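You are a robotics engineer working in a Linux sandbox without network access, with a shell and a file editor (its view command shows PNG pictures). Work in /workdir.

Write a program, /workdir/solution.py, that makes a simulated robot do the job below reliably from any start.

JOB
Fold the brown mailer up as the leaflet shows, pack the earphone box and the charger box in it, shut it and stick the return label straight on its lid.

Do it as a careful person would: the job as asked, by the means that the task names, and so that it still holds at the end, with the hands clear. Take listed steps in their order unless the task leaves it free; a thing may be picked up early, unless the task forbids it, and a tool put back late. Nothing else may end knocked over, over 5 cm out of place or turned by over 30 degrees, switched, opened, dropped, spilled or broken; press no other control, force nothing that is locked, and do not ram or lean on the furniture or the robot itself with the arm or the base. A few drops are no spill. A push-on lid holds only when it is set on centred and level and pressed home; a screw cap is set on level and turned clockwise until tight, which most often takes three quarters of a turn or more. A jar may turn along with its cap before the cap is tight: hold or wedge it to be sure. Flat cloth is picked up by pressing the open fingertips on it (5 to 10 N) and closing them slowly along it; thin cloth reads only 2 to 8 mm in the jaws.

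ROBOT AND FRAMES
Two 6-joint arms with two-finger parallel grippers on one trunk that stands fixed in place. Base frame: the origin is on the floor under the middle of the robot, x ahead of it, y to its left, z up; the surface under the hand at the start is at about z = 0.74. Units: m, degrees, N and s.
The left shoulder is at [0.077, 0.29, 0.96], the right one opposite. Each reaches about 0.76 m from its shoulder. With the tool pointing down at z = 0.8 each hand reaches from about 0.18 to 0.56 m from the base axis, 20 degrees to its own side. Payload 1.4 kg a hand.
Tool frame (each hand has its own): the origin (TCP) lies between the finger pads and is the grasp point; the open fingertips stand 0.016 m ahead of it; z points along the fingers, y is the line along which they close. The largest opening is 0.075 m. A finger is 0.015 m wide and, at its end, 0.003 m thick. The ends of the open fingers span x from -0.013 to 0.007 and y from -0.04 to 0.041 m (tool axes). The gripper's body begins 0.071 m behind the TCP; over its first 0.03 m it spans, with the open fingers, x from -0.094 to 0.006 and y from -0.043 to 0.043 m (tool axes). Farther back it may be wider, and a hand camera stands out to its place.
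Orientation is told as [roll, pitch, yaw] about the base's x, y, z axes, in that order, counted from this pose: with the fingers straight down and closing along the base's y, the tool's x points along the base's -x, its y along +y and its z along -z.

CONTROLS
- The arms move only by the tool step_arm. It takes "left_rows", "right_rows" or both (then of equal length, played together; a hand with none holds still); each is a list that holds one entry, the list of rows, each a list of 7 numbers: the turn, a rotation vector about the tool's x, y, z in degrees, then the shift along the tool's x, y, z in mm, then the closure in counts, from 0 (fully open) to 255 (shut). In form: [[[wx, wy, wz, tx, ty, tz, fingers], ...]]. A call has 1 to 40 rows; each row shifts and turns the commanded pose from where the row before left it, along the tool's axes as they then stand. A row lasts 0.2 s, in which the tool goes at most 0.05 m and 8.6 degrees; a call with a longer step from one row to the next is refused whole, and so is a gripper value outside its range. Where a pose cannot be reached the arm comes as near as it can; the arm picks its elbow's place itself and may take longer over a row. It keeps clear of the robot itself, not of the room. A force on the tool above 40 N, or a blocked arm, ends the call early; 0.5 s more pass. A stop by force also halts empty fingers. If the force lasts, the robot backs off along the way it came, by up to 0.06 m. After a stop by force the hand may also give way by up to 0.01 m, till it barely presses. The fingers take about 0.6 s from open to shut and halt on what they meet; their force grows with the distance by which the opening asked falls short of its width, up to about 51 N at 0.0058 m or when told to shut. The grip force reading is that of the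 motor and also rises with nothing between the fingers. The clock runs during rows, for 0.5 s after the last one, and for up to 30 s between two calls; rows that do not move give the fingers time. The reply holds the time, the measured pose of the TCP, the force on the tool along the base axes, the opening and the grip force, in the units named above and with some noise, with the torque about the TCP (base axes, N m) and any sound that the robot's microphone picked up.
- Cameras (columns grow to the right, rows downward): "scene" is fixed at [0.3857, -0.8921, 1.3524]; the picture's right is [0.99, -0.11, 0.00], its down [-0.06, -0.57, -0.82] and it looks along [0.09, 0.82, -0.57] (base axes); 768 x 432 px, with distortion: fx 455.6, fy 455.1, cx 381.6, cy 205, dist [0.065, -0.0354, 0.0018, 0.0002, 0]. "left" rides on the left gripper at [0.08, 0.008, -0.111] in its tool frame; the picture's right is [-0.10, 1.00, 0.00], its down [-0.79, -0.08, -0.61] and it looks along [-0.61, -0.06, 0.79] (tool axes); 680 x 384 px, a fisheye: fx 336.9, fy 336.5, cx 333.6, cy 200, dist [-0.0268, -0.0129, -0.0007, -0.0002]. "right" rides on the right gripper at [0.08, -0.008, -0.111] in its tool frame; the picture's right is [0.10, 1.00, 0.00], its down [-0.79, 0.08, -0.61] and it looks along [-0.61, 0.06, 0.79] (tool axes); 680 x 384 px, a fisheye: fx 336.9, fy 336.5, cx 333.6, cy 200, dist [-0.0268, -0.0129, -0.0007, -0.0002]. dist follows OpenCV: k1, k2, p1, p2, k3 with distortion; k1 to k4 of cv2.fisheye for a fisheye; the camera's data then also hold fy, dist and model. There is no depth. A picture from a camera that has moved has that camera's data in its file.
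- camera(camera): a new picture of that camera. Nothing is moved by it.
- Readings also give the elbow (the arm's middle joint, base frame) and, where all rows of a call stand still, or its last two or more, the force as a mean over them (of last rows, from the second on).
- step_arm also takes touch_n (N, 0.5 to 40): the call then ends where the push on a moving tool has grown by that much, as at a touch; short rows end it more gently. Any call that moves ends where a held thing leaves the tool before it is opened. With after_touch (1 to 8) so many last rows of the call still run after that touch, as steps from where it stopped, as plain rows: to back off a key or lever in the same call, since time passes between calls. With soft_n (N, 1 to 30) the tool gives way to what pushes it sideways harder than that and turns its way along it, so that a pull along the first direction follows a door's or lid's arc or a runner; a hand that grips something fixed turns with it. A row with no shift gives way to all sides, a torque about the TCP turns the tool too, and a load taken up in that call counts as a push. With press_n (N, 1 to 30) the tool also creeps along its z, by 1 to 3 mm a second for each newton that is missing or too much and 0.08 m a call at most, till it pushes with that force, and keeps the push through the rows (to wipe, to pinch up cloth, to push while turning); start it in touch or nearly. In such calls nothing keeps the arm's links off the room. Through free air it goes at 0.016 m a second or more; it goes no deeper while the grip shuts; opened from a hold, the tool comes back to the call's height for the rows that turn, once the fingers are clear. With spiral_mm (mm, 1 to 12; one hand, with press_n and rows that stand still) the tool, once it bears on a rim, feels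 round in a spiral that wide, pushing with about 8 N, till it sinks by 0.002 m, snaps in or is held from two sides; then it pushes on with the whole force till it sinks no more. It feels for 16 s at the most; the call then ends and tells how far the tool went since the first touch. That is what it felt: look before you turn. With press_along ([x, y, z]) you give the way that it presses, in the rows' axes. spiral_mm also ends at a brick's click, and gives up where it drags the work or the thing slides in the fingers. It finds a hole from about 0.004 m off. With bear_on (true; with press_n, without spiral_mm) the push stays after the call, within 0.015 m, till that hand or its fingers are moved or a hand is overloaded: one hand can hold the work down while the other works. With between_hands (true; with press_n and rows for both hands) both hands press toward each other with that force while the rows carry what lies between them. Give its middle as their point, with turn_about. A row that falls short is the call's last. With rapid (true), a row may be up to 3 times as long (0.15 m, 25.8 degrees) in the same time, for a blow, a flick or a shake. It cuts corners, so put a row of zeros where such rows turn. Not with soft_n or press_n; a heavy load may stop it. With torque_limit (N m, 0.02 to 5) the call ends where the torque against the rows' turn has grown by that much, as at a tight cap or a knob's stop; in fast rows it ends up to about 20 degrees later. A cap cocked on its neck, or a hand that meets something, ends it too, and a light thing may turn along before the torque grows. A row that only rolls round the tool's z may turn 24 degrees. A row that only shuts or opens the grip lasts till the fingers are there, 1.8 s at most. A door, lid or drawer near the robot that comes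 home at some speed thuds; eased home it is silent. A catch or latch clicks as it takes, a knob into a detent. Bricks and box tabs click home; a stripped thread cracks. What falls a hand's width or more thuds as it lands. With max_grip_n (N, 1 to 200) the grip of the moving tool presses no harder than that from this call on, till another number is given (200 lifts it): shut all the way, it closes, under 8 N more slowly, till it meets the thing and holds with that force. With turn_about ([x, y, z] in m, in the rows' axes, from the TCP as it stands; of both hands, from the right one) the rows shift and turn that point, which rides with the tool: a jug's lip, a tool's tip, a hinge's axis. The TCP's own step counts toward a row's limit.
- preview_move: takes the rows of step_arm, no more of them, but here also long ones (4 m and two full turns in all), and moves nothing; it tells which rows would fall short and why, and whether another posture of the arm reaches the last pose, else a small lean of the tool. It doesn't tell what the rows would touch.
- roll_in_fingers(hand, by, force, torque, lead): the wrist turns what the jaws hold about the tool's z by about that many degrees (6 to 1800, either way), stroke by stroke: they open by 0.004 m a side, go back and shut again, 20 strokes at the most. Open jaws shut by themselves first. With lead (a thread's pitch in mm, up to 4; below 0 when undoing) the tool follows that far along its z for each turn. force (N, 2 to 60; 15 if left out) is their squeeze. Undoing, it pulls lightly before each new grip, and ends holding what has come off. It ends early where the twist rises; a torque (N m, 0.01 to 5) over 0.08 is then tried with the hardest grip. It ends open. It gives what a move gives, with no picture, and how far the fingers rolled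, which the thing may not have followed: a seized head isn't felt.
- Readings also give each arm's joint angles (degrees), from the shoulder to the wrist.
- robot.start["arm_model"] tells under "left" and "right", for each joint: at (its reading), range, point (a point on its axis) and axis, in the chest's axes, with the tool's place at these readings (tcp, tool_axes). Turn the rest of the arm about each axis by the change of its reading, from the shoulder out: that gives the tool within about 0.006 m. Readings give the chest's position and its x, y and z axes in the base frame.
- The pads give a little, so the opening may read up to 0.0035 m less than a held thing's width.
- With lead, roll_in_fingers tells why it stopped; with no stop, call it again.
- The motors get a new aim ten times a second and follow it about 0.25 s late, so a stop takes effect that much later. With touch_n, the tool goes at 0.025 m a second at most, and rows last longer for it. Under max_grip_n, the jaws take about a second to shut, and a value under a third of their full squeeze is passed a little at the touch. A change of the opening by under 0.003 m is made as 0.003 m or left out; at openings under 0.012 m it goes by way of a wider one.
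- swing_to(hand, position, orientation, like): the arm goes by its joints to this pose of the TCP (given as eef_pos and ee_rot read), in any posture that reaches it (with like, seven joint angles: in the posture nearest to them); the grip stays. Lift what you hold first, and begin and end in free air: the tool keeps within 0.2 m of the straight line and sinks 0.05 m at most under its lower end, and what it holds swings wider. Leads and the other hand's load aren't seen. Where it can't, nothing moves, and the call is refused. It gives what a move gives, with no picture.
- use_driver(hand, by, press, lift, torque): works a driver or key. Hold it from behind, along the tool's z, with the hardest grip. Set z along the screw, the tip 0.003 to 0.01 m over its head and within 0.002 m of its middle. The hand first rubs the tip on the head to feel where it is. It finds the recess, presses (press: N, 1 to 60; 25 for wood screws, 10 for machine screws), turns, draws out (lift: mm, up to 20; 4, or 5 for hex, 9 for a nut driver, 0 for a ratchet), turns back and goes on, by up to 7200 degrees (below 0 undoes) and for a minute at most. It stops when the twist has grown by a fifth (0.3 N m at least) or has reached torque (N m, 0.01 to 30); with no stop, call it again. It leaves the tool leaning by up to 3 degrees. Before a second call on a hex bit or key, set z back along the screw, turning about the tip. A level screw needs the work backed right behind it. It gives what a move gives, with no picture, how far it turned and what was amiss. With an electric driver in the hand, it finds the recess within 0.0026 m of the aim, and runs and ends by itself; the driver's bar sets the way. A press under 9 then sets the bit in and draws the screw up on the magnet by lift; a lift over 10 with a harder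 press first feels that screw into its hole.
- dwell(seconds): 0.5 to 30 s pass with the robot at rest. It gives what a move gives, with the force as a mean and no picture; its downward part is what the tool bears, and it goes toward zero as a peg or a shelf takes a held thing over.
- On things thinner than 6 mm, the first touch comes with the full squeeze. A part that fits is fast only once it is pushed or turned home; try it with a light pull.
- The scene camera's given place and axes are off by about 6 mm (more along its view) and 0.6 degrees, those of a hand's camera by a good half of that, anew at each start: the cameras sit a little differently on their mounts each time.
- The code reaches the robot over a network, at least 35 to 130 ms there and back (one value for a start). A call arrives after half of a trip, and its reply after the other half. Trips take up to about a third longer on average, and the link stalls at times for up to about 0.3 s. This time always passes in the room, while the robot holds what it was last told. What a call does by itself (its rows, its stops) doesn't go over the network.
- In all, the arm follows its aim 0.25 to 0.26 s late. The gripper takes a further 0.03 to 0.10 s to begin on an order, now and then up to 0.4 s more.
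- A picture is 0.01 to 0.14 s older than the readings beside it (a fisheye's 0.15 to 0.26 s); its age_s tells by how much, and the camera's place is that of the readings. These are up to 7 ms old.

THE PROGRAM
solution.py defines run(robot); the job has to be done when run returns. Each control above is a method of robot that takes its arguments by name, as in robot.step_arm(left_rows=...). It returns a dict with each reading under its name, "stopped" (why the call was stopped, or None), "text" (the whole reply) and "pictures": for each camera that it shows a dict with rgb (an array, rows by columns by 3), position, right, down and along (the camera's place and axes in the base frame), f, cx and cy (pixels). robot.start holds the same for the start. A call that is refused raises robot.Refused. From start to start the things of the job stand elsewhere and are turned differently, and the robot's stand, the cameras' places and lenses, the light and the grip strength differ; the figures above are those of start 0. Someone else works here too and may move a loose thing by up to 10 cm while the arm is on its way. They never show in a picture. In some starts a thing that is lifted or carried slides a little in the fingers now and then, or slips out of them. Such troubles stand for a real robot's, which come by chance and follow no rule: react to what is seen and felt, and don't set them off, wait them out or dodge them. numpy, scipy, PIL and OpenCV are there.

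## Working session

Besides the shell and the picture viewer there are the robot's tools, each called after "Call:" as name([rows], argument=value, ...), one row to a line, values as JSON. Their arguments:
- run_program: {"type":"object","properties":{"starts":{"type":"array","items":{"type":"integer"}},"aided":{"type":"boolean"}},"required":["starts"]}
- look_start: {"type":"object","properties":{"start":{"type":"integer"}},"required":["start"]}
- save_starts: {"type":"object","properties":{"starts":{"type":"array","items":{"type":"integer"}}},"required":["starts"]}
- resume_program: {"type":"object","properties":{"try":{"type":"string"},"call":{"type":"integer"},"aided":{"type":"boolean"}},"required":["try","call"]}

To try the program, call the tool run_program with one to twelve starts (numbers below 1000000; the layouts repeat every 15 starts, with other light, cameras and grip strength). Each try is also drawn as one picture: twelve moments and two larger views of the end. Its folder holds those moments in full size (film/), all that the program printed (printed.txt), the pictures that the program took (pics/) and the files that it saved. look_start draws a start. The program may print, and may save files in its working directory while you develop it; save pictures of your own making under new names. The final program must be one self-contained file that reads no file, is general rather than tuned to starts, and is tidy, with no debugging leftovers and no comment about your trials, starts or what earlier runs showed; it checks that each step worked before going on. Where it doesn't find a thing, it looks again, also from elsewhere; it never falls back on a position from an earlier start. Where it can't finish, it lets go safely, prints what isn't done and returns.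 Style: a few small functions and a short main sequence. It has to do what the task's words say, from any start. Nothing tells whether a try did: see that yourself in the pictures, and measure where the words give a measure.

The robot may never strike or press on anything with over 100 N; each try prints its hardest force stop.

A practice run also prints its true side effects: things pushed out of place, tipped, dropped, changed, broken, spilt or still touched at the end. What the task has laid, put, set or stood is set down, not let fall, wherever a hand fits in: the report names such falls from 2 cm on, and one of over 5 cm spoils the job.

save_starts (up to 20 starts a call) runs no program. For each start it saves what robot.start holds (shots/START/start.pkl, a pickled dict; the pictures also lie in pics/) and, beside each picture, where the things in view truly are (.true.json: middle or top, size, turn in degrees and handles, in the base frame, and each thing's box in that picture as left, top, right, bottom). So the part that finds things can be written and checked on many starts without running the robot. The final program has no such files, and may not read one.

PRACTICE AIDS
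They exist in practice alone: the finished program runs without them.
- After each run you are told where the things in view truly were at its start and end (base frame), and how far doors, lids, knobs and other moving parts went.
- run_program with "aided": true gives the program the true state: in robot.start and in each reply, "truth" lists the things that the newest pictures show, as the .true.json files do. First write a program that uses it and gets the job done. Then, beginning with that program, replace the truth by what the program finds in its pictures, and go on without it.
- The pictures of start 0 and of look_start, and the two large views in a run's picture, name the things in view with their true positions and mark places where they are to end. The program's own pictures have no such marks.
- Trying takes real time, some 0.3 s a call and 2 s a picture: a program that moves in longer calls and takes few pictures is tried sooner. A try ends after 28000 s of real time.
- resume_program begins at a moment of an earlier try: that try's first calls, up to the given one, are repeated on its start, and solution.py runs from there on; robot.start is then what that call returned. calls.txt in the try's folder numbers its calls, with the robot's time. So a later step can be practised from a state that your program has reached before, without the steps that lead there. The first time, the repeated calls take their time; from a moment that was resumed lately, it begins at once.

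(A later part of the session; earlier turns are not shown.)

```bash
cd /workdir && cat job.py main.py dev.py build.py
```

```text
import contextlib
import re
from see import *

# ---------------------------------------------------------------- moving and looking
FAST = dict(speed=45, spin=8)
WIDE = dict(slide=(20, 5), reaches=(40, 30, 20, 12, 8, 5, 4, 4))
FREE = np.zeros(6)


class Hand(Arm):
    """An arm that works at the mailer. In the places given to it, +X is the mailer's side that is its own.

    A waypoint is a pose of the tool with the force and torque that it is to push with there."""

    def __init__(self, start, side):
        super().__init__(start, side)
        self.flip = np.diag([-self.sign, 1, 1.])
        self.box, self.shift = np.eye(4), np.zeros(3)

    def at(self, x, y, z, yaw=0, pitch=0, lean=0, finger=0, push=(0, 0, 0), twist=(0, 0, 0), roll=0, box=None):
        """A waypoint: a fingertip at (x, y, z) mm, the wrist pitched toward the camera and leaning outward."""
        R = rx(roll) @ rz(yaw) @ ry(lean) @ rx(pitch) @ NATURAL
        p = (np.array([x, y, z]) - R @ (6.5, -finger, 16)) * MM
        torque = np.cross(R @ (6.5, -finger, 0) * MM, push) + twist
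        box = self.box if box is None else box
        M, B = pose(self.flip @ R @ np.diag([1, -self.sign, 1]), self.flip @ p), box[:3, :3] @ self.flip
        return box @ M, np.r_[B @ push, -self.sign * B @ torque]

    def over(self, place, z, push=(0, 0, 0), pitch=0):
        """A waypoint z mm over a place on the table, with the tool tilted as far as the reach asks."""
        x, y = place[:2] - self.points[0, :2]
        pitch = max(pitch, np.interp(np.hypot(x, y), [.3, .45, .66], [0, 15, 45]))
        box = on_table(*place[:2], np.degrees(np.arctan2(y, x)) - 90)
        return self.at(0, 0, z, pitch=pitch, push=self.flip @ box[:3, :3].T @ push, box=box)

    def tip(self, finger=0, M=None):
        M = self.now if M is None else M
        return self.flip @ apply(inv(self.box) @ M, (.0065, self.sign * finger * MM, .016)) / MM

    def route(self, waypoints, speed, spin):
        steps, (A, a) = [], (self.goal, self.push)
        for B, b in waypoints:
            count = int(np.ceil(max(np.linalg.norm(B[:3, 3] - A[:3, 3]) / MM / speed, np.linalg.norm(b - a) / 4,
                                    np.degrees(np.linalg.norm(turn_of(B @ inv(A)))) / spin, 1)))
            steps += [(blend(A, B, t), a + (b - a) * t) for t in np.arange(1, count + 1) / count]
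            A, a = B, b
        return steps

    def home(self, aside=.33):
        aside = max(aside, self.sign * self.box[1, 3] + .28)
        return pose(ry(-10) @ DOWN, (.31, self.sign * aside, .97)), FREE

    def stay(self):
        return self.goal, self.push

    def lifted(self, z):
        """The waypoint straight over the present one, with the fingertips at least z mm high."""
        return raised(self.stay(), max(0, z - self.tip()[2]))

    def shifted(self, x, y, z):
        return pose(p=self.box[:3, :3] @ self.flip @ (x, y, z) * MM) @ self.goal, FREE


def on_table(x, y, yaw):
    return pose(rz(yaw), (x, y, TABLE))


def raised(waypoint, by):
    return pose(p=(0, 0, by * MM)) @ waypoint[0], FREE


def counts(opening):
    return int(round(SHUT * (1 - min(opening, 75) / 75)))


def arc(angle):
    """The unit vectors along and across a panel that is folded by this angle: (outward, up) each."""
    c, s = np.cos(np.radians(angle)), np.sin(np.radians(angle))
    return np.array([c, s]), np.array([-s, c])


def require(condition, trouble):
    if not condition:
        raise Failed(trouble)


class Job:
    """The robot, and what it knows of the table and of the mailer's pose and creases."""

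    def __init__(self, robot):
        self.robot, self.site = robot, Site()
        self.hands = self.left, self.right = Hand(robot.start, 'left'), Hand(robot.start, 'right')
        self.white = {name: table_colour(picture) for name, picture in robot.start['pictures'].items()}
        self.box, self.angles, self.done, self.heard, self.stops = np.eye(4), {}, set(), '', []
        self.carried = self.landing = self.closing = self.grasp = None
        self.again = False

    def call(self, name, **arguments):
        reply = getattr(self.robot, name)(**arguments)
        self.reply = reply  #dev
        self.heard += ''.join(re.findall('heard: .*', reply['text']))
        for hand in self.hands:
            hand.read(reply)
        return reply

    def move(self, paths, speed=30, spin=5., give=GIVE, **options):
        """Takes each hand along its waypoints, together."""
        steps = {hand: hand.route(waypoints, speed, spin) for hand, waypoints in paths.items()}
        count, done = max(map(len, steps.values())), 0
        for hand in paths:
            hand.give = give
        while done < count:
            rows, belongs, aims, before = {hand: [] for hand in steps}, [], [], [dict(vars(hand)) for hand in self.hands]
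            try:
                while done < count and len(belongs) < 34:
                    moves = {hand: hand.advance(*path[min(done, len(path) - 1)]) for hand, path in steps.items()}
                    self.worst = max(self.worst, *(hand.shortfall for hand in steps))  #dev
                    require(all(hand.shortfall < .04 for hand in steps), 'a place is out of reach')
                    parts = 1 + int(max(max(np.linalg.norm(S[:3, 3]) / .048, np.linalg.norm(turn_of(S)) / .145) for S in moves.values()))
                    belongs += [done] * parts
                    aims += [{hand: hand.aim for hand in steps}] * parts
                    done += 1
                    for hand, S in moves.items():
                        rows[hand] += hand.rows(S, parts)
                reply = self.call('step_arm', **{hand.side + '_rows': [r] for hand, r in rows.items()}, **options)
            except (Failed, self.robot.Refused) as refusal:
                for hand, state in zip(self.hands, before):
                    vars(hand).update(state)
                raise Failed(str(refusal)) from None
            if reply['stopped']:
                for hand in self.hands:
                    steps.setdefault(hand, [hand.stay()])
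                    hand.take_up()
                    hand.unsure = True
                if 'left the tool' not in reply['text']:
                    self.stops += [hand.now for hand in paths]
                    raise Stopped('a move was stopped')
                done = belongs[int(re.search(r'stopped in row (\d+)', reply['text'])[1]) - 1] if 'stopped in row' in reply['text'] else done - 1
            elif short := re.search(r'row (\d+): .*?short by ([\d.]+)', reply['text']):
                for hand, aim in aims[int(short[1]) - 1].items():
                    hand.aim, hand.unsure = aim, True
                    if hand.side + ' hand out of reach' in reply['text']:
                        hand.guess_aim()
                if float(short[2]) > .015 and not any(hand.push.any() for hand in steps):
                    self.stops += [hand.now for hand in paths]
                    raise Failed('a place is out of reach')
                done = belongs[int(short[1]) - 1] + 1

    def go(self, hand, *waypoints, grip=None, **options):
        if grip is not None:
            hand.grip = grip
        self.move({hand: waypoints}, **options)

    def insist(self, hand, waypoints, holder=None, **options):
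        """Goes from waypoint to waypoint; the arms stiffen by as much as they are off their places."""
        if holder:
            holder.extra, holder.wanted = holder.extra + holder.wanted - holder.q, holder.q
        for waypoint in waypoints:
            self.move({hand: [waypoint], **({holder: [holder.stay()]} if holder else {})}, **options)
            for h in filter(None, (hand, holder)):
                h.extra = np.clip(h.extra + .7 * (h.wanted - h.q), -EFFORT, EFFORT)

    def relax(self):
        self.left.extra, self.right.extra = np.zeros((2, 6))

    def swing(self, hand, q):
        """Takes the arm through free air to these joint angles; its commanded pose is then known anew."""
        M = hand.fk(q)
        self.call('swing_to', hand=hand.side, position=M[:3, 3].tolist(), like=np.insert(np.degrees(q), 2, 0).tolist(),
                  orientation=Rotation.from_matrix(M[:3, :3] @ DOWN).as_euler('xyz', degrees=True).tolist())
        hand.take_up()
        hand.aim, hand.wanted, hand.unsure = M, q, False

    def picture(self, name):
        """A new picture, in colours relative to the table's, with the camera's pose."""
        picture, hand = self.robot.camera(camera=name)['pictures'][name], getattr(self, name, None)
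        rgb, camera = picture['rgb'] / self.white[name], camera_pose(picture)
        if hand:
            camera = hand.now @ hand.mount
            rgb[hidden(picture, hand)] = np.nan
        return {**picture, 'raw': picture['rgb'], 'rgb': rgb, 'pose': camera}

    def view(self, hand):
        """A picture from a hand that has come to rest."""
        for _ in range(4):
            before = hand.reading
            self.go(hand, hand.stay())
            if np.linalg.norm((hand.reading - before)[:3, 3]) < 1.5 * MM:
                break
        if not hand.push.any() and not hand.extra.any() and (hand.unsure or np.linalg.norm((hand.now - hand.goal)[:3, 3]) > 9 * MM):
            self.tell(hand, 'DESYNC')  #dev
            with contextlib.suppress(self.robot.Refused):
                self.swing(hand, hand.wanted)
        return self.picture(hand.side)

    def place(self, box):
        """Takes the mailer to lie there, and carries over what each hand had found of its own error."""
        for hand in self.hands:
            hand.box = box @ inv(self.box) @ hand.box
        self.box = box

    def look(self, hand, loose=None, slide=(2, 1), reaches=(16, 10, 6, 4, 4)):
        """Finds the mailer anew, as this hand has to reach for it, and measures the loose creases.

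        Each loose crease comes with the degrees that it may be off, or with the angles about which it may stand."""
        picture, loose = self.view(hand), loose or {}
        choices = {name: angles for name, angles in loose.items() if isinstance(angles, tuple)}
        loose = {**loose, **dict.fromkeys(choices, 8)}

        def fit(box, angles):
            return (box, *track(picture, inv(box) @ picture['pose'], angles, loose, (3, .8), slide, reaches))

        def better(*fits):
            return max(fits, key=lambda f: f[4] * f[5])

        best = fit(self.box, {**self.angles, **{name: angles[0] for name, angles in choices.items()}})
        for name, angles in choices.items():
            best = better(best, *[fit(self.box, {**best[3], name: angle}) for angle in angles[1:]])
        if best[5] < .45 and slide == WIDE['slide']:
            other = fit(find_mailer(picture, best[3], self.box)[1], best[3])
            other = better(other, fit(other[0] @ other[2], best[3]))
            self.note('second guess', best[4:], other[4:], other[0][:2, 3] / MM, heading(other[0]))  #dev
            best = other if other[4] * other[5] > 1.7 * best[4] * best[5] and other[5] > .52 else best
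        box, seen, slid, angles, count, share = best
        self.fit = count, share  #dev
        if count < 40 or share < .28:
            return False
        self.place(box @ slid)
        R, tip = self.box[:3, :3], apply(hand.now, (0, 0, .016))
        hand.box = pose(R, tip - R @ apply(seen @ inv(picture['pose']), tip))
        self.angles = angles
        return True

    def watch(self, hand, loose):
        """Measures the loose creases while the other hand is at work, and leaves the mailer's pose as that hand knows it."""
        known = self.box, self.left.box, self.right.box
        seen = self.look(hand, loose, **WIDE)
        self.box, self.left.box, self.right.box = known
        return seen

    def sight(self, hand, *waypoints, loose=None, grip=None):
        """Goes to a place near the mailer and finds the mailer from there; follows it if it has moved."""
        self.go(hand, *waypoints, grip=grip, speed=38, spin=7)
        for _ in range(3):
            local = inv(hand.box) @ hand.goal
            if not self.look(hand, loose, **WIDE):
                raise Lost('the mailer is not to be seen')
            if np.linalg.norm((hand.box @ local - hand.goal)[:3, 3]) < 18 * MM:
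                return
            self.go(hand, (hand.box @ local, FREE))

    def find_anew(self):
        """Looks for the mailer all over the table, with every camera."""
        pictures = [self.picture(name) for name in ('scene', 'left', 'right')]
        score, box = max((find_mailer(picture, self.angles, self.box, 60) for picture in pictures), key=lambda found: found[0])
        self.note('anew %.2f' % score, box[:2, 3] / MM, round(heading(box)), self.where())  #dev
        if score > .35:
            self.place(box)

    def outline(self):
        """Points on the mailer's edges as it is now folded, in its own frame."""
        return carry(self.angles, OWNER, RIM)[::2]
from ops import *

# ---------------------------------------------------------------- the job
STEPS = [('find the blank', calibrate), ('find the other things', survey), ('lay the blank out', lay_out),
         ('crease the back wall', pry, 'back'), ('crease the front wall', pry, 'front'),
         ('stand the front wall up', fold_front), ('stand the back wall up', fold_back),
         ('turn the right ears in', fold_ears, 'right'), ('turn the left ears in', fold_ears, 'left'),
         ('fold the left side', fold_left_side), ('fold the right side', fold_right_side), ('bring the mailer round', bring_round),
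         ('pack the earphone box', pack, 'earphone box'), ('pack the charger box', pack, 'charger box'),
         ('fold the flap', fold_flap), ('fold the wings', fold_wings), ('shut the lid', shut_lid),
         ('take the label', take_label), ('stick the label on', stick_label), ('smooth the label', smooth_label)]


def retreat(job):
    """Sets down what is carried, lets go, and draws the hands back the way their fingers point."""
    job.relax()
    with contextlib.suppress(Failed):
        if job.landing:
            job.go(*job.landing, speed=15)
        if job.carried:
            hand, (name, place, grasp) = job.left, job.carried
            travel(job, on_box(hand, place, grasp, 100), speed=30)
            set_down(job, hand, name, lambda z, down: on_box(hand, place, grasp, z, down))
    job.carried = job.landing = None
    for hand in job.hands:
        with contextlib.suppress(Failed):
            here = hand.now
            job.go(hand, (here, FREE))
            job.go(hand, (here, FREE), (here, FREE), grip=counts(hand.opening / MM + 14), max_grip_n=200)
            job.go(hand, raised((here @ pose(p=(0, 0, -.07)), FREE), 25), speed=15)
            job.go(hand, hand.lifted(170), hand.home(), grip=OPEN)


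def attempt(job, step, *arguments):
    """Does a step, and begins it anew from a safe place if it fails; gives the last trouble, or None."""
    for job.again in (False, True, True)[:job.tries]:  #dev
        try:
            step(job, *arguments)
            return None
        except Failed as failure:
            trouble = str(failure)
            job.failed(trouble)  #dev
            retreat(job)
            if isinstance(failure, Lost):
                job.find_anew()
    return trouble


def run(robot):
    job = Job(robot)
    for number, (what, *step) in enumerate(STEPS):
        trouble = attempt(job, *step)
        if trouble:
            print(f'Stopped, as {trouble}. Not done:', ', '.join(what for what, *_ in STEPS[number:]))
            return
# development helpers (never part of the final program)
import pickle, os, time, glob, sys, traceback
from main import *
import main
def fmt(): np.set_printoptions(precision=1, suppress=True, linewidth=250)
def things(r): return {t['name']: t for t in r.get('truth', [])}
NAMES={'front wall':'front','back wall':'back','lid':'lid','tuck flap':'flap'}
def short(n):
    n=n.replace('brown mailer ','')
    return NAMES.get(n) or n.replace(' wall top',' top').replace(' wall','').replace('lid wing','wing')
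def brief(n): return n.replace('right ','R').replace('left ','L').replace(' ear','e')
LOG=[None]
def log(*a):
    if LOG[0]: return print(*a)
    with open('log.txt','a') as f: print(*a,file=f)
class Dev(Job):
    stops=[]; calls=0; last=0; true={}; truth={}; pic=None; worst=0; tries=3; aided=True; fit=(0,0)
    def call(s, name, **kw):
        s.calls += 1; r = Job.call(s,name,**kw)
        odd = [l[:200] for l in r['text'].split('\n') if not l.startswith(('left_', 'right_', 'chest', 't:','stops so far')) and 'joints allow a turn' not in l and l.strip()]
        if odd: log('  NOTE', s.calls, r['t'], odd)
        s.last=s.calls
        with open('trace.txt','a') as f:
            for h in s.hands:
                if h.side+'_rows' in kw or kw.get('hand')==h.side: print(s.calls,r['t'],name[:4],sys._getframe(2).f_code.co_name if sys._getframe(2).f_code.co_name!='go' else sys._getframe(3).f_code.co_name,h.side[0],'tip',h.tip(),'goal',h.tip(0,h.goal),'F',h.flip@h.box[:3,:3].T@h.force,'op %.1f'%(h.opening*1000),'q',np.degrees(h.q).round(),file=f)
        return r
    def picture(s,name):
        robot=s.robot
        class Tap:
            def camera(**kw):
                s.calls+=1; r=robot.camera(**kw); s.truth=things(r); s.true={**s.true,**{short(n):t['now'] for n,t in s.truth.items() if 'now' in t}}; return r
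        s.robot=Tap
        try: s.pic=Job.picture(s,name)
        finally: s.robot=robot
        p={k:v for k,v in s.pic.items() if k not in('rgb','raw')}; h=getattr(s,name,None)
        pickle.dump(dict(p,t=s.reply['t'],white=s.white[name],name=name,truth=s.truth,box=s.box,hbox=h and h.box,angles=dict(s.angles),opening=h and h.opening,mount=h and h.mount,jpg=cv2.imencode('.jpg',s.pic['raw'][...,::-1],[1,95])[1]),open('shot_%04d.pkl'%s.calls,'wb'))
        return s.pic
    def move(s,paths,**kw):
        s.worst=0
        try: Job.move(s,paths,**kw)
        finally:
            if s.worst>.002: log('  IK SHORT',s.calls,round(s.worst*1000,1),[(h.side[0],np.degrees(h.wanted).round()) for h in paths])
    def dump(s,tag):
        robot,pic,r=s.robot,s.pic,s.reply; s.robot=s.pic=s.reply=None
        try:
            for f in ('/workdir/state/%s.pkl' % key(r),'state_%04d.pkl'%s.calls): pickle.dump(s, open(f, 'wb'))
        finally: s.robot,s.pic,s.reply=robot,pic,r
        log('==',tag,'resume at',s.last,'t',r['t'])
    def failed(s,trouble):
        log('!! FAILED',s.calls,trouble,[f.name+':%d'%f.lineno for f in traceback.extract_tb(sys.exc_info()[2])][1:])
        s.ang('failed',('scene','left','right')); s.dump('failure')
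    def note(s,*a): log(' ',s.calls,*a)
    def where(s):
        m=s.truth.get('brown mailer') or s.truth.get('brown mailer inside')
        return 'true %s %s'%(np.array(m['centre'][:2])*1000,m['yaw']) if m else ''
    def whereis(s,name):
        t=s.truth.get('return label' if name=='label' else name)
        return 'is %s yaw %s tilt %s z %s'%(np.array(t['centre'])*1000,t['yaw'],t.get('tilt'),t.get('foot_top_z')) if t else ''
    def look(s,hand,loose=None,**kw):
        old=hand.tip(); ok=Job.look(s,hand,loose,**kw)
        log('look',s.calls,hand.side[0],'' if ok else 'BAD',s.fit[0],'%.2f'%s.fit[1],'d',hand.tip()-old,'box',(s.box[:2,3]*1000).round(),'%.0f'%heading(s.box),s.where(),' '.join('%s %.0f(%s)'%(brief(k),s.angles.get(k,0),'%.0f'%s.true.get(k,-99) if k in map(short,s.truth) else '?') for k in loose or {}))
        import tt; cv2.imwrite('look_%04d.jpg'%s.calls,tt.draw(s.pic,inv(hand.box)@hand.now@hand.mount,s.angles))
        return ok
    def tell(s, hand, tag='', finger=0):
        log('%-8s' % tag, s.calls, hand.side[0], 'tip', hand.tip(finger), 'goal', hand.tip(finger,hand.goal), 'F', hand.flip@hand.box[:3, :3].T @ hand.force, 'op %.1f' % (hand.opening * 1000))
    def ang(s, tag='', cams=('scene',)):
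        if not s.aided: return
        T = {}
        for c in cams: s.picture(c); T.update(s.truth)
        m = T.get('brown mailer', {}); fresh={short(n) for n in T}
        old=getattr(s,'shown',{}); at=(m.get('centre'), m.get('yaw'), m.get('tilt')); log('  ANG', tag, s.calls, at if at!=old.get('at') and m else '', ' '.join('%s=%.0f' % (brief(n), a) for n, a in sorted(s.true.items()) if n in fresh and abs(a-old.get(n,0)) > 1.5)); s.shown={**old,'at':at,**{n:a for n,a in s.true.items() if n in fresh and abs(a-old.get(n,0))>1.5}}
        s.truth=T
        return T
def key(r): return '%.1f_%.4f_%.4f' % (r['t'], r['left_eef_pos'][0], r['right_eef_pos'][1])
def begin(robot,cls=Dev):
    fmt(); cv2.setNumThreads(1)
    if robot.start['t'] == 0: s=cls(robot); s.reply=robot.start
    else:
        me = np.array(key(robot.start).split('_'), float)
        f = min(glob.glob('/workdir/state/*.pkl'), key=lambda f: np.abs((np.array(f.split('/')[-1][:-4].split('_'), float) - me) * [.001, 1, 1]).sum())
        log('resume', f, me); s = pickle.load(open(f, 'rb')); s.robot = robot; s.left.read(robot.start); s.right.read(robot.start); s.reply=robot.start; s.calls=s.last
    s.aided='truth' in robot.start
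    return s
def steps(s,last=None,tries=3):
    s.tries=tries
    for what,*step in STEPS:
        if what not in s.done:
            t0=time.process_time()
            try: trouble=attempt(s,*step)
            except Exception: log(traceback.format_exc()); print('crash in',what); return
            if trouble: log('GAVE UP',what,trouble); print('gave up:',what,trouble); return
            s.done.add(what); s.dump('DONE %s (cpu %.0f)'%(what,time.process_time()-t0))
        if what==last: return
    log('ALL DONE')
def shot(f):
    p=pickle.load(open(f,'rb')); p['raw']=cv2.imdecode(p['jpg'],1)[...,::-1].copy(); p['rgb']=p['raw']/p['white']
    if p['mount'] is not None:
        class A: opening=p['opening']; mount=p['mount']
        p['rgb'][hidden(p,A)]=np.nan
    return p
import re,sys
out=[]
for name in 'core model see job plan ops main'.split():
    lines=[]
    for l in open(name+'.py').read().split('\n'):
        if 'for job.again in' in l: l=l.replace('[:job.tries]:  #dev',':')
        if l.endswith('#dev') or 'track.info' in l or 'track.share' in l or re.match(r'from \w+ import \*',l) or l in('import contextlib','import re'): continue
        lines.append(l)
    out.append('\n'.join(lines).strip('\n'))
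head='''"""Folds a mailer from its blank, packs two small boxes in it, shuts it and sticks a label on its lid."""
import contextlib
import re

'''
open(sys.argv[1] if len(sys.argv)>1 else 'final.py','w').write(head+'\n\n\n'.join(out)+'\n')
```

```bash
cd /workdir && cat plan.py
```

```text
from job import *

# ---------------------------------------------------------------- getting to know the table
SIGHTS = [(70, -20, 170, 0, 20, 10), (150, 0, 110, 0, 0, 35), (130, 130, 120, 0, 25, 30), (110, 60, 110, 90, 0, 0), (10, -10, 110, -20, 25, 0),
          (90, 40, 170, 90, 60, 0), (130, 20, 110, 0, 10, -20), (50, -30, 110, 90, 20, 25), (120, 0, 130, 45, 10, 0),
          (90, -30, 110, -35, 30, 25), (130, 0, 120, 70, 40, 0), (40, 0, 120, 20, 35, 20), (180, -20, 110, -10, 5, 0)]
OVERVIEWS = [('right', 250, 400, 210, 0, 15), ('right', 330, 380, 220, 90, 10), ('left', 300, 380, 230, 90, 10), ('left', 120, 400, 200, 0, 15),
             ('left', 0, 460, 190, -25, 30), ('left', 200, 480, 190, 0, 25), ('left', 120, 290, 230, 0, 0), ('left', 220, 300, 180, 60, 0)]
EDGES = {'near': (180, (.08, .33), [0]), 'left': (90, (.2, .55), [0]), 'right': (-90, (.22, .55), [0]), 'leaflet': (0, (.1, .45), range(-21, 22, 3))}
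SURE = {'earphone box': .6, 'charger box': .55, 'label': .48}


def fit_arms(job, sightings):
    """Fits the arms' joint offsets, their cameras' mounts and the blank's place to the sightings."""
    mounts = [pose(p=hand.shift) @ hand.given_mount for hand in job.hands]

    def miss(x):
        box, out = nudge(job.box, (x[24], x[25], 0, 0, 0, x[26])), []
        for hand, q, seen in sightings:
            i = job.hands.index(hand)
            E = inv(box @ seen) @ hand.fk(q + x[12 * i:12 * i + 6]) @ nudge(mounts[i], x[12 * i + 6:12 * i + 12])
            out += [*(apply(E, (0, 0, .15)) - (0, 0, .15)) / MM, *np.degrees(turn_of(E)) * 3]
        return np.r_[out, x / np.r_[([.04] * 6 + [.0005] * 3 + [.005] * 3) * 2, .01, .01, .02]]

    fit = least_squares(miss, np.r_[job.left.offset, FREE, job.right.offset, np.zeros(9)], loss='soft_l1', f_scale=2, x_scale=.01, ftol=1e-3)
    for i, hand in enumerate(job.hands):
        hand.offset, hand.mount = fit.x[12 * i:12 * i + 6], nudge(mounts[i], fit.x[12 * i + 6:12 * i + 12])
    job.place(nudge(job.box, (fit.x[24], fit.x[25], 0, 0, 0, fit.x[26])))
    return np.abs(fit.fun[:-27].reshape(-1, 6)).max(1)


def calibrate(job):
    """Finds the flat blank, and learns from many views of it where the hands and their cameras truly are."""
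    found = [find_mailer(job.picture('scene'), {})]
    job.move({hand: [hand.home()] for hand in job.hands}, **FAST)
    for name in ('scene', 'right', 'left'):
        if max(score for score, _ in found) < .7:
            found.append(find_mailer(job.picture(name), {}))
    score, box = max(found, key=lambda f: f[0])
    require(score > .3, 'the blank is not to be seen')
    job.place(box)
    sightings, (x, y, _) = [], apply(box, (0, .05, 0))
    for hand, span in ((job.right, (-.24, -.1)), (job.left, (-.1, -.04))):
        pictures, middle = [], on_table(np.clip(x - .05, .37, .41), np.clip(y, *span), -90)
        for waypoint in [w for w in (hand.at(*sight, box=middle) for sight in SIGHTS) if hand.room(w[0]) > 0][:9]:
            job.go(hand, waypoint, **FAST)
            picture, first = job.view(hand), not any(h is hand for h, *_ in sightings)
            blank = find_mailer(picture, {}, job.box)[1] if first else job.box
            seen, _, _, count, share = track(picture, inv(blank) @ picture['pose'], {}, {}, (20, 4), (1, 1), (40, 30, 30, 20, 12, 8, 5, 4, 4))
            pictures.append(picture)
            if count > 80 and share > .5:
                sightings.append((hand, hand.q + hand.bias(hand.q) - hand.offset, seen))
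                if first:
                    fit_arms(job, sightings)
        hand.shift = mount_shift(pictures, hand)
        job.go(hand, hand.home(), **FAST)
        job.note('sights', hand.side, len(pictures), sum(h is hand for h, *_ in sightings), hand.shift / MM)  #dev
        require(sum(h is hand for h, *_ in sightings) >= 4, 'the blank was seen too seldom')
    misses = fit_arms(job, sightings)
    job.note('calibrated', misses, job.box[:2, 3] / MM, heading(job.box), job.where(), *(np.degrees(h.offset) for h in job.hands))  #dev
    require(np.sort(misses)[-2] < 7, 'the views of the blank disagree')


def survey(job):
    """Finds the small boxes, the label, the leaflet's foot and the table's edges."""
    pictures, best, site = [], {}, job.site
    for side, *view in OVERVIEWS:
        hand = getattr(job, side)
        job.move({h: [hand.at(*view, box=on_table(0, 0, -90)) if h is hand else h.home()] for h in job.hands}, **FAST)
        pictures.append(job.view(hand))
        if side == 'left':
            for name in SURE:
                best[name] = max(best.get(name, (0, None)), find(pictures[-1], name), key=lambda f: f[0])
        if len(pictures) >= 4 and all(best[name][0] > SURE[name] + .1 for name in SURE):
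            break
    job.go(hand, hand.home(), **FAST)
    for name, (score, place) in best.items():
        require(score > SURE[name], f'the {name} is not to be seen')
        site.things[name] = place
    pictures.append(job.picture('scene'))
    for name, (outward, span, turns) in EDGES.items():
        edge = find_edge(pictures[:-1], outward, span, turns)
        edge = find_edge(pictures, outward, span, turns) if edge is None else edge
        site.edges[name] = on_table(.47, -.1, outward) @ pose(p=(np.mean(span), 0, 0)) if edge is None else edge
        job.note(name, '%.2f' % find_edge.top, site.edges[name][:2, 3] / MM, heading(site.edges[name]))  #dev
    job.note('things', [(n, '%.2f' % s, p[:2, 3] / MM, round(heading(p))) for n, (s, p) in best.items()])  #dev


# ---------------------------------------------------------------- choosing where to work

def lack(margins, wanted):
    """The cost of keeping less than the wanted margin, by the smallest along the last axis."""
    return np.maximum(wanted - margins.min(-1), 0) ** 2


def spread(poses, points):
    """The points, carried by each of the poses."""
    return points @ poses[..., :3, :3].swapaxes(-1, -2) + poses[..., None, :3, 3]


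def swept(work):
    """The points, in the mailer's frame, through which the hands pass low down in this work."""
    points = []
    for hand, waypoints in work:
        poses = [inv(hand.box) @ M for M, _ in waypoints]
        points += [apply(blend(A, B, t), hand_points()) for A, B in zip(poses, poses[1:] + poses[-1:]) for t in (0, .5)]
    points = np.concatenate(points)
    return points[np.unique(np.floor(points / .02), axis=0, return_index=True)[1]]


def best_pose(job, work, outline, bearing, liked, boxes=()):
    """The pose of the mailer that suits this work best; and by how much (mm) its present pose falls short of that."""
    def local(hand, M, push):
        M, B = liked @ inv(hand.box) @ M, (liked @ inv(hand.box))[:3, :3]
        return inv(liked) @ (hand.bent(M, np.r_[B @ push[:3], B @ push[3:]]) if push.any() else M)

    tools = [(hand, np.array([local(hand, *waypoint) for waypoint in waypoints])) for hand, waypoints in work]
    points = swept(work)
    points = points[(points[:, 2] < .15) & (np.hypot(*points[:, :2].T) > .06)]

    def cost(poses):
        room = np.concatenate([hand.room(poses[:, None] @ M) for hand, M in tools], 1)
        clear, support = job.site.clearance(spread(poses, points), boxes), job.site.support(spread(poses, bearing))
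        free = job.site.clearance(spread(poses, outline), boxes)
        best_pose.parts = room, clear.min(1), support.min(1), free.min(1)  #dev
        return lack(room, 14) + 2 * lack(clear, 18) + 6 * lack(free, 8) + 2 * lack(support, 14)

    options = []
    for yaw in range(-135, -59, 5):
        poses = np.array([on_table(x, y, yaw) for x in np.arange(.32, .47, .01) for y in np.arange(-.32, .03, .02)])
        costs = cost(poses) + (((poses - liked)[:, :2, 3] / .02) ** 2).sum(1) + ((yaw - heading(liked)) / 5) ** 2
        options.append((costs.min(), poses[costs.argmin()]))
    best = min(options, key=lambda option: option[0])[1]
    present, least = np.sqrt(cost(np.array([job.box, best])))
    job.note('best pose', best[:2, 3] / MM, round(heading(best)), 'cost %.0f now %.0f' % (least, present), 'room %.0f @%d clear %.0f support %.0f free %.0f' % (best_pose.parts[0][1].min(), best_pose.parts[0][1].argmin(), *(p[1] for p in best_pose.parts[1:])))  #dev
    return best, present - least


def slide_path(job, target):
    """Poses that take the flat blank to the target, clear of the feeder and the leaflet and without tipping off the table."""
    middle = np.array([0, .05, 0])
    start, end, turning = apply(job.box, middle), apply(target, middle), wrap(heading(target) - heading(job.box))
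    options = []
    for turning in {turning, turning - 360 * np.sign(turning) * (abs(turning) > 150)}:
        for bulge in [(x, y, 0) for x in np.arange(-.12, .13, .02) for y in np.arange(-.16, .09, .02)]:
            t = np.linspace(0, 1, 25)
            places = start + np.outer(t, end - start) + np.outer(np.sin(np.pi * t), bulge)
            path = np.array([pose(rz(heading(job.box) + turning * k), p) @ pose(p=-middle) for k, p in zip(t, places)])
            points = spread(path, RIM[::6])
            cost = lack(job.site.clearance(points), 22) + lack(points[..., 0] / MM, 130) + lack(job.site.support(places[:, None]), 80)
            cost += lack(job.site.clearance(points, BOXES), 22) / 10
            options.append((cost.mean() + np.linalg.norm(bulge) / MM / 4 + abs(turning) / 10, path))
    return min(options, key=lambda option: option[0])[1]


def slide_spots(job, poses, spots):
    """The two spots at which the hands can best press on the mailer while it goes through these poses."""
    clouds, costs = {}, {}
    for hand in job.hands:
        places = spread(poses, spots).swapaxes(0, 1)
        tools = np.array([[hand.over(p, 3)[0] for p in path] for path in places])
        clouds[hand] = spread(tools, hand_points(0))
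        costs[hand] = lack(hand.room(tools), 14) + lack(job.site.support(places), 25) + lack(job.site.clearance(clouds[hand]).min(-1), 15)

    def cost(pair):
        a, b = clouds[job.left][pair[0]], clouds[job.right][pair[1]]
        gaps = np.linalg.norm(a[:, :, None] - b[:, None], axis=-1).ravel() / MM
        apart = (a[:, 0, 1] - b[:, 0, 1]) / MM
        return costs[job.left][pair[0]] + costs[job.right][pair[1]] + lack(gaps, 75) + lack(apart, 260) / 100

    pair = min(np.ndindex(len(spots), len(spots)), key=cost)
    job.note('spots', spots[list(pair), :2].ravel() / MM, 'cost %.0f' % cost(pair) ** .5)  #dev
    return dict(zip(job.hands, spots[list(pair)]))


def slide(job, path, spots, force=7):
    """Presses a fingertip of each hand on the card and slides the mailer along the path, stroke by stroke."""
    def distance(A, B):
        return np.linalg.norm(apply(A, spots) - apply(B, spots), axis=1).max() / MM

    for hand in job.hands:
        hand.grip = SHUT
    for _ in range(12):
        if distance(job.box, path[-1]) < 12:
            return
        ahead = path[np.argmin([distance(job.box, P) for P in path]):]
        goal = [P for i, P in enumerate(ahead) if i == 0 or distance(job.box, P) < 170 and abs(wrap(heading(P) - heading(job.box))) < 38][-1]
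        chosen = slide_spots(job, np.array([blend(job.box, goal, t) for t in (0, .5, 1)]), spots)
        job.move({h: [h.lifted(110), h.over(apply(job.box, chosen[h]), 110)] for h in job.hands}, max_grip_n=200, **FAST)
        job.move({h: [h.over(apply(job.box, chosen[h]), z, (0, 0, -f)) for z, f in ((25, 0), (14, 0), (8, 0), (3, 1), (3, 4), (3, force))]
                  for h in job.hands}, speed=35, spin=7)
        for _ in range(3):
            start = job.box
            held = {h: apply(inv(start) @ h.goal, (.0065, 0, .016)) for h in job.hands}
            tracks = {h: [apply(blend(start, goal, t), held[h]) for t in np.linspace(0, 1, 7)] for h in job.hands}
            job.move({h: [h.over(b, 3, .55 * force * unit(b - a + 1e-9) - (0, 0, force)) for a, b in zip(tracks[h], tracks[h][1:])]
                      + [h.over(tracks[h][-1], 3, (0, 0, -force))] for h in job.hands}, speed=15)
            job.place(blend(start, goal, .85))
            job.note('stroke to', goal[:2, 3] / MM, round(heading(goal)))  #dev
            seen = job.look(job.right, **WIDE) or job.look(job.left, **WIDE)
            if not seen or distance(goal, path[-1]) > 1 or not 7 < distance(job.box, goal) < 40:
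                break
        job.move({h: [h.shifted(0, 0, 0), h.shifted(0, 0, 110)] for h in job.hands})
        require(seen or job.look(job.right, **WIDE), 'the mailer was lost from sight')
    raise Failed('the mailer does not slide')


# ---------------------------------------------------------------- the small boxes
PACKING = (0, 25)
GRASPS = [(yaw, pitch) for yaw in (0, 180) for pitch in (-15, 0, 12, 25, 38)]
HARD = 220
STANDING = ((-97, -60, -99), (97, 60, 72)), ((-140, 49, 70), (140, 64, 240))


def on_box(hand, place, grasp, z, down=0, x=0, y=0):
    """The waypoint of a grip on a small box's long sides; the grasp is the tool's yaw and pitch."""
    yaw, pitch = grasp
    back = 26 if grasp == PACKING else 14 * np.cos(np.radians(yaw))
    return hand.at(x, y - back, z + .22 * max(0, -pitch), yaw, pitch, push=(0, 0, -down), box=place)


def others(job, name):
    return [other for other in BOXES if other != name and other not in job.done]


def hand_cost(job, name, tools, points, wanted=8, mailer=None):
    """How badly each row of the left hand's poses suits its reach and the things about, with the mailer among them once it stands."""
    mailer, points = job.box if job.angles else mailer, spread(tools, points).reshape(len(tools), -1, 3)
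    clear = job.site.clearance(points, others(job, name))
    if mailer is not None:
        clear = np.min([clear, *(outside(mailer, points, *block) for block in STANDING)], 0)
    return 2 * lack(job.left.room(tools), 8) + 3 * lack(clear, wanted)


def grasp_cost(job, name, places, grasp, mailer=None):
    """How badly this grasp suits a small box at each of these places."""
    tools = places[:, None] @ np.array([on_box(job.left, np.eye(4), grasp, z)[0] for z in (3, 55, 110)])
    stopped = sum((np.abs(tools - M) < (.35, .35, .35, .07)).all((2, 3)).any(1) for M in job.stops)
    return hand_cost(job, name, tools, hand_points(BOXES[name][0] + 16), 8, mailer) + 150 * stopped


def travel(job, *waypoints, name=None, **options):
    """Takes the left hand to the first waypoint by the way that keeps best clear of all things, and then along the others."""
    hand, points, ways = job.left, hand_points(75), []
    if job.carried:
        name, place, grasp = job.carried
        points = np.r_[points, apply(inv(on_box(hand, place, grasp, 3)[0]) @ place, rectangle(*BOXES[name][:2]) * MM)]
    start, end = hand.goal, waypoints[0][0]
    for height in (95, 130, 170, 215):
        first, last = [raised((M, FREE), max(0, height - hand.tip(0, M)[2]))[0] for M in (start, end)]
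        for aside in [(x, y, 0) for x in (0, -.06, -.12, .06) for y in (0, .07, .14)]:
            middle = pose(p=aside) @ blend(first, last, .5)
            for way in ([start, first, M, last, end] for M in (middle, hand.over(middle[:3, 3], hand.tip(0, middle)[2])[0])):
                tools = np.array([blend(A, B, t) for A, B in zip(way, way[1:]) for t in (.2, .4, .6, .8, 1)])
                length = sum(np.linalg.norm((B - A)[:3] * (.1, .1, .1, 1)) for A, B in zip(way, way[1:]))
                ways.append((hand_cost(job, name, tools[:, None], points, 22).mean() + length / MM / 40, way[1:-1]))
    cost, way = min(ways, key=lambda option: option[0])
    job.note('travel cost %.0f (plain %.0f)' % (cost, ways[0][0]), *(hand.tip(0, M).round() for M in (start, way[1], end)))  #dev
    job.go(hand, *[(M, FREE) for M in way], *waypoints, **{**FAST, **options})


def place_cost(job, name, places, avoid):
    """How badly each of these places suits a small box that is to keep clear of these points."""
    rim = spread(places, np.array([(x, y, 0) for x in (-.5, 0, .5) for y in (-.5, -.17, .17, .5)]) * BOXES[name] * MM)
    gaps = cKDTree(np.r_[avoid, apply(job.box, job.outline())][:, :2]).query(rim[..., :2])[0] / MM
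    return lack(gaps, 30) + 10 * (lack(gaps, 15) + lack(job.site.clearance(rim + (0, 0, .015), others(job, name)), 12) + lack(job.site.support(rim), 10))


def find_again(job, hand, name):
    """Finds a small box or the label near where it was, from where the hand is; tells how far (mm) it has moved."""
    was = job.site.things[name]
    score, place = find(job.view(hand), name, (was[:2, 3] - .18, was[:2, 3] + .18))
    job.note('find', name, '%.2f' % score, place[:2, 3] / MM, round(heading(place)), job.whereis(name))  #dev
    if score < SURE[name]:
        return None
    if abs(wrap(heading(place) - heading(was))) > 90:
        place = place @ pose(rz(180))
    job.site.things[name] = place
    return np.linalg.norm(apply(place, rectangle(.05, .08)) - apply(was, rectangle(.05, .08)), axis=1).max() / MM


def search(job, name):
    """Looks for a small box or the label all over the table."""
    hand = job.left
    for _, *view in OVERVIEWS[2:]:
        waypoint = hand.at(*view, box=on_table(0, 0, -90))
        if hand_cost(job, name, waypoint[0][None, None], hand_points(75), 20)[0] < HARD:
            travel(job, waypoint, grip=OPEN)
            score, place = find(job.view(hand), name)
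            if score > SURE[name] + .08:
                job.site.things[name] = place
                return
    raise Failed(f'the {name} is not to be seen')


def take_box(job, hand, name, grasp):
    """Picks a small box up; False if it is not where it was thought to be or is not held."""
    things, width = job.site.things, BOXES[name][0]
    travel(job, *[on_box(hand, things[name], grasp, z) for z in (110, 45)], name=name, grip=OPEN)
    for _ in range(3):
        moved = find_again(job, hand, name)
        if moved is None:
            search(job, name)
        if moved is None or moved > 30 or moved > 8 and grasp_cost(job, name, things[name][None], grasp)[0] > 1.5 * HARD:
            return False
        if moved < 5 and hand.tip()[2] < 36:
            break
        job.go(hand, on_box(hand, things[name], grasp, 30))
    job.go(hand, *[on_box(hand, things[name], grasp, z) for z in (28, 28, 8, 3, 3)], grip=counts(width + 16), speed=15)
    job.go(hand, *[hand.stay()] * 3, grip=SHUT, max_grip_n=25)
    job.tell(hand, 'gripped')  #dev
    if abs(hand.opening / MM - width) < 5:
        job.carried = name, things[name], grasp
        return True
    job.go(hand, hand.stay(), raised(hand.stay(), 100), grip=OPEN)
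    return False


def set_down(job, hand, name, at, floor=0):
    """Lowers a small box by the waypoints at(z, down), lets it go and rises."""
    job.go(hand, *[at(floor + z, down) for z, down in ((22, 0), (9, 0), (3, 1), (3, 3))], speed=18)
    held, job.carried = abs(hand.opening / MM - BOXES[name][0]) < 6, None
    job.tell(hand, 'set down')  #dev
    job.go(hand, *[at(floor + 3, 0)] * 2, grip=counts(BOXES[name][0] + 7), max_grip_n=200)
    job.go(hand, at(floor + 28, 0), at(110, 0), speed=18)
    return held


def drag(job, name):
    """Drags a small box by a fingertip on its top to where it can be gripped."""
    def at(place, grasp, z, push=(0, 0, 0)):
        return hand.at(0, grasp[2], BOXES[name][2] + z, *grasp[:2], box=place)[0], np.r_[push, 0, 0, 0]

    def touch_cost(places, grasp):
        return hand_cost(job, name, places[:, None] @ np.array([at(np.eye(4), grasp, z)[0] for z in (0, 45, 90)]), hand_points(0), 12)

    hand, things = job.left, job.site.things
    grasp = min([(yaw, pitch, y) for yaw in range(0, 360, 30) for pitch in (0, 20, 38) for y in (0, -22, 22)],
                key=lambda grasp: touch_cost(things[name][None], grasp)[0] + abs(grasp[2]))
    shifts = np.array([pose(p=(x, y, 0)) for x in np.arange(-.12, .13, .02) for y in np.arange(-.12, .13, .02)])
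    places, halfway = shifts @ things[name], (shifts + np.eye(4)) / 2 @ things[name]
    cost = np.min([grasp_cost(job, name, places, other) for other in GRASPS], 0) + np.linalg.norm(shifts[:, :2, 3], axis=1) / MM
    cost += sum(share * (place_cost(job, name, P, np.zeros((0, 3))) + touch_cost(P, grasp)) for share, P in ((1, places), (.25, halfway)))
    shift = shifts[cost.argmin()]
    job.note('drag', name, grasp, shift[:2, 3] / MM, 'cost %.0f %.0f' % (touch_cost(things[name][None], grasp)[0] ** .5, cost.min() ** .5))  #dev
    travel(job, at(things[name], grasp, 90), at(things[name], grasp, 60), name=name, grip=OPEN, max_grip_n=200)
    if (find_again(job, hand, name) or 0) < 25:
        start, end, down = things[name], shift @ things[name], np.array([0, 0, -1.])
        job.go(hand, *[at(start, grasp, z, f * down) for z, f in ((60, 0), (40, 0), (22, 0), (10, 0), (0, 1), (0, 5))], grip=SHUT, speed=18)
        job.go(hand, at(end, grasp, 0, 2.5 * unit(shift[:3, 3] + 1e-9) + 5 * down), at(end, grasp, 0, 5 * down), at(end, grasp, 0), speed=12)
        things[name] = end
        job.go(hand, at(end, grasp, 30))
        job.go(hand, at(end, grasp, 80), grip=OPEN)
        find_again(job, hand, name)


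def park(job, name, avoid, mailer=None):
    """Sets a small box down clear of these points, where the left hand can take it up for packing."""
    hand, things = job.left, job.site.things
    for _ in range(5):
        taking = {grasp: grasp_cost(job, name, things[name][None], grasp)[0] for grasp in GRASPS}
        if min(taking.values()) > HARD:
            drag(job, name)
            continue
        places = np.array([on_table(x, y, yaw) for x in np.arange(.22, .62, .02) for y in np.arange(-.1, .36, .02) for yaw in range(-170, -9, 20)])
        cost = place_cost(job, name, places, avoid) + np.linalg.norm((places - things[name])[:, :3, 3], axis=1) / MM / 10
        places, cost = places[np.argsort(cost)[:400]], np.sort(cost)[:400]
        packing = np.min([grasp_cost(job, name, places @ pose(rz(yaw)), PACKING, mailer) for yaw in (0, 180)], 0)
        cost += (packing if job.angles else np.minimum(packing, 400)) + lack(places[:, :1, 3] / MM, 270) / 20
        places, cost = np.r_[places, places @ pose(rz(180))], np.r_[cost, cost]
        cost += 1e4 * (places[:, :2, 0] @ things[name][:2, 0] < -.3)
        totals = {grasp: cost + grasp_cost(job, name, places, grasp) + taking[grasp] + abs(grasp[1] - 12) / 5 for grasp in GRASPS if taking[grasp] <= HARD}
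        grasp = min(totals, key=lambda grasp: totals[grasp].min())
        target = places[totals[grasp].argmin()]
        job.note('park', name, grasp, target[:2, 3] / MM, round(heading(target)), 'cost %.0f' % totals[grasp].min() ** .5)  #dev
        if take_box(job, hand, name, grasp):
            job.go(hand, on_box(hand, things[name], grasp, 15))
            travel(job, on_box(hand, target, grasp, 95), speed=30)
            things[name] = target
            if set_down(job, hand, name, lambda z, down: on_box(hand, target, grasp, z, down)):
                return
            search(job, name)
    raise Failed(f'the {name} could not be moved')
```

```bash
cd /workdir && cat sm.sh; grep -n -E "==|!!|ANG" runs/085_start1014/log.txt | cut -c1-220 | head -60; grep -n "fold_ears" runs/085_start1014/trace.txt | cut -c1-200
```

```text
# summary of a run's logs
for d in runs/$1_*; do echo "$d: $(grep -c . $d/log.txt) lines, last done: $(grep DONE $d/log.txt | tail -1 | cut -c9-70)"; grep "FAILED\|Traceback\|Error" $d/log.txt | cut -c1-170; done
4:== DONE find the blank (cpu 7) resume at 58 t 75.0
10:== DONE find the other things (cpu 2) resume at 71 t 93.0
42:== DONE lay the blank out (cpu 10) resume at 119 t 174.1
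50:== DONE crease the back wall (cpu 1) resume at 139 t 207.8
66:== DONE crease the front wall (cpu 1) resume at 172 t 252.8
72:== DONE stand the front wall up (cpu 1) resume at 188 t 277.6
80:== DONE stand the back wall up (cpu 2) resume at 202 t 304.6
90:== DONE turn the right ears in (cpu 6) resume at 231 t 371.8
94:== DONE turn the left ears in (cpu 1) resume at 249 t 408.4
116:== DONE fold the left side (cpu 8) resume at 307 t 499.1
125:!! FAILED 326 the right side has not rolled over ['fold_right_side:346', 'latch_side:295', 'require:85']
126:== failure resume at 326 t 527.8
138:!! FAILED 361 the right side has not rolled over ['fold_right_side:346', 'latch_side:295', 'require:85']
139:== failure resume at 361 t 580.8
148:!! FAILED 392 the right side has not rolled over ['fold_right_side:346', 'latch_side:295', 'require:85']
149:== failure resume at 392 t 630.5
```

```bash
cd /workdir && cat model.py | sed -n 1,141p; ls; ls runs | tail -20
```

```text
from core import *

# ---------------------------------------------------------------- the mailer
# Its frame: X to the right, Y from the front wall to the lid, Z up from the table; lengths in mm.


def both_halves(half):
    return half + [(-x, y) for x, y in half[::-1] if x]


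def make_panels():
    """Each panel of the flat blank: its parent, the way it extends, its crease's place, its outline.

    The base and the back wall each turn against the table, as the blank may tip over onto its lid."""
    panels = {
        'base': (None, (0, -1), -56.5, both_halves([(93.3, -56.5), (93.3, 56.5)])),
        'front': ('base', (0, -1), 56.5, both_halves([(0, -112.5), (7, -115.5), (10, -123), (90, -123), (90, -56.5)])),
        'back': (None, (0, 1), 56.5, both_halves([(90, 56.5), (90, 123.5)])),
        'lid': ('back', (0, 1), 123.5, both_halves([(82.5, 123.5), (82.5, 233.5)])),
        'flap': ('lid', (0, 1), 233.5, both_halves([(77, 233.5), (77, 275), (74, 285), (67, 292), (57, 294.5)]))}
    ear = [(90, 59.5), (138, 59.5), (141, 62.5), (141, 105.5), (116, 120), (90, 120.5)]
    inner = [(167.1, 53.5), (230.5, 50.7), (230.5, 40), (233.5, 39), (233.5, 21), (230.5, 20)]
    for side, sign in (('right', 1), ('left', -1)):
        for name, parent, crease, outline in (
                ('front ear', 'front', 90, [(x, -y) for x, y in ear]),
                ('back ear', 'back', 90, ear),
                ('outer', 'base', 93.3, [(93.3, -58), (160.3, -57.7), (160.3, 57.7), (93.3, 58)]),
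                ('top', side + ' outer', 160.3, [(160.3, -53.5), (167.1, -53.5), (167.1, 53.5), (160.3, 53.5)]),
                ('inner', side + ' top', 167.1, inner + [(x, -y) for x, y in inner[::-1]]),
                ('wing', 'lid', 82.3, [(82.3, 127), (102, 133.3), (122, 150), (139, 173), (139, 206), (82.3, 226)])):
            panels[side + ' ' + name] = (parent, (sign, 0), crease, [(sign * x, y) for x, y in outline])
    return panels


def make_rim():
    """Points along all outlines: the panel's number, the point, and the outline's direction there."""
    owner, points, along = [], [], []
    for number, (*_, outline) in enumerate(PANELS.values()):
        for a, b in zip(np.array(outline), np.roll(outline, -1, 0)):
            count = int(np.ceil(np.linalg.norm(b - a) / 5))
            for t in (np.arange(count) + .5) / count:
                owner.append(number)
                points.append([*(a + (b - a) * t) * MM, 0])
                along.append([*unit(b - a), 0])
    return np.array(owner), np.array(points), np.array(along)


PANELS = make_panels()
OWNER, RIM, ALONG = make_rim()


def fold(angles):
    """Where each panel goes when the creases stand at these angles."""
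    places = {}
    for name, (parent, way, crease, _) in PANELS.items():
        R = turn(np.radians(angles.get(name, 0)) * np.array([way[1], -way[0], 0]))
        point = np.array([way[0] * crease * MM, way[1] * crease * MM, CARD / 2])
        places[name] = places.get(parent, np.eye(4)) @ pose(R, point - R @ point)
    return places


def carry(angles, owner, points):
    M = np.array(list(fold(angles).values()))[owner]
    return np.einsum('nij,nj->ni', M[:, :3, :3], points) + M[:, :3, 3]


def silhouette(picture, camera, angles):
    """The rim points that bound the mailer in the picture: owners, flat points, pixels and outward normals."""
    owner, points = np.r_[OWNER, OWNER], np.r_[RIM, RIM + (0, 0, CARD)]
    pixels = project(picture, camera, carry(angles, owner, points))
    ahead = project(picture, camera, carry(angles, owner, points + np.r_[ALONG, ALONG] * MM))
    normals = unit(ahead - pixels + 1e-9)[:, ::-1] * (1, -1)
    zoom = 2
    mask = np.zeros(np.array(picture['rgb'].shape[:2]) * zoom, np.uint8)
    for number in range(len(PANELS)):
        low, high = np.rint(pixels[owner == number] * zoom * 8).clip(-1e5, 1e5).astype(np.int32).reshape(2, -1, 2)
        for polygon in (low, high, (low + high) // 2):
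            cv2.fillPoly(mask, [polygon], 1, shift=3)
        for a, b in zip(low, high):
            cv2.line(mask, a, b, 1, 1, shift=3)
    mask = cv2.morphologyEx(mask, cv2.MORPH_CLOSE, np.ones((9, 9))).astype(np.float32)
    across = sample(mask, (pixels[:, None] + normals[:, None] * np.array([-4, -1.2, 1.2, 4])[:, None]) * zoom)
    normals *= np.where(across[:, :1] > across[:, 3:], 1, -1)
    keep = (np.minimum(across[:, :2].sum(1), across[:, 2:].sum(1)) < .3) & (np.abs(across[:, 0] - across[:, 3]) > .9)
    keep &= ((pixels - np.roll(pixels, len(RIM), 0)) * normals).sum(1) >= 0
    return owner[keep], points[keep], pixels[keep], normals[keep]


def brownness(rgb):
    return (rgb[..., 0] - rgb[..., 2]) / (rgb.sum(-1) + .15)


def card_edges(brown, bright, pixels, normals, reach):
    """How far along each normal the card ends, and whether such an end was found."""
    steps = np.arange(-reach - 3, reach + 3.01, .5)
    line = pixels[:, None] + normals[:, None] * steps[:, None]
    w, v = sample(brown, line), sample(bright, line)
    drop = np.nan_to_num(w[:, 4:-8] - w[:, 8:-4]) * (v[:, 12:] > .5 * v[:, :-12]) * (w[:, :-12] > .08) * (w[:, 12:] < .075)
    i, k = np.arange(len(pixels)), drop.argmax(1).clip(1, drop.shape[1] - 2)
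    a, b, c = drop[i, k - 1], drop[i, k], drop[i, k + 1]
    return steps[6:-6][k] + .25 * (a - c) / np.minimum(a - 2 * b + c, -1e-6), (b > .04) & (b >= np.maximum(a, c))


def track(picture, camera, angles, loose, sway, slide, reaches):
    """Fits the card's edges in the picture, given the camera's pose in the mailer's frame.

    The camera may be off by sway (mm, degrees), the mailer may have slid on the table by slide (mm, degrees)
    and the loose creases may be off by so many degrees. Gives the camera's pose, the mailer's slide,
    the creases' angles, and the number of edge points that fit."""
    rgb = cv2.GaussianBlur(picture['rgb'], (0, 0), .7)
    brown, bright = brownness(rgb), rgb.mean(2)
    spread = np.r_[[sway[0] * MM] * 3, [np.radians(sway[1])] * 3, [slide[0] * MM] * 2, np.radians([slide[1], *loose.values()])]
    x, count, share = np.zeros(len(spread)), 0, 0

    def state(x):
        slid = pose(turn((0, 0, x[8])), (x[6], x[7], 0))
        turned = {name: angles.get(name, 0) + np.degrees(a) for name, a in zip(loose, x[9:])}
        return inv(slid) @ nudge(camera, x[:6]), slid, {**angles, **turned}

    for reach in reaches:
        owner, points, pixels, normals = silhouette(picture, *state(x)[::2])
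        if len(owner) < 20:
            break
        shift, found = card_edges(brown, bright, pixels, normals, reach)
        target = pixels + normals * shift[:, None]

        def miss(x):
            C, _, A = state(x)
            return ((project(picture, C, carry(A, owner, points)) - target) * normals).sum(1)

        J = (np.array([miss(x + 1e-5 * e) for e in np.eye(len(x))]) - miss(x)).T / 1e-5
        prior = np.diag((max(1.5, reach / 2) / spread) ** 2)
        for _ in range(4):
            r = miss(x)
            weight = found / (1 + (r / max(.7, reach / 5)) ** 2)
            x = x - np.linalg.solve(J.T @ (J * weight[:, None]) + prior, J.T @ (weight * r) + prior @ x)
        count = int((found & (np.abs(miss(x)) < 1)).sum())
        share = count / max(1, np.isfinite(sample(brown, pixels[:, None])).sum())
        track.info = owner, pixels, normals, found, miss(x)
    track.share = share
    return (*state(x), count, share)
__pycache__
build.py
clear.py
core.py
dev.py
e1.py
ed.py
final.py
ikt.py
job.py
main.py
mock.py
mock2.py
mocks.sh
model.py
mont.py
ms.py
old
ops.py
p.sh
pics
plan.py
runs
search.py
see.py
shots
sm.sh
solution.py
st.py
start0
state
t1.py
t10.py
t11.py
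t12.py
t13.py
t14.py
t2.py
t3.py
t4.py
t5.py
t6.py
t7.py
t8.py
t9.py
top.py
tt.py
082_start234
082_start236
082_start243
082_start247
083_start300
083_start301
083_start302
083_start304
084_start305
084_start306
084_start308
084_start319
085_start1000
085_start1001
085_start1002
085_start1003
085_start1008
085_start1009
085_start1012
085_start1014
```

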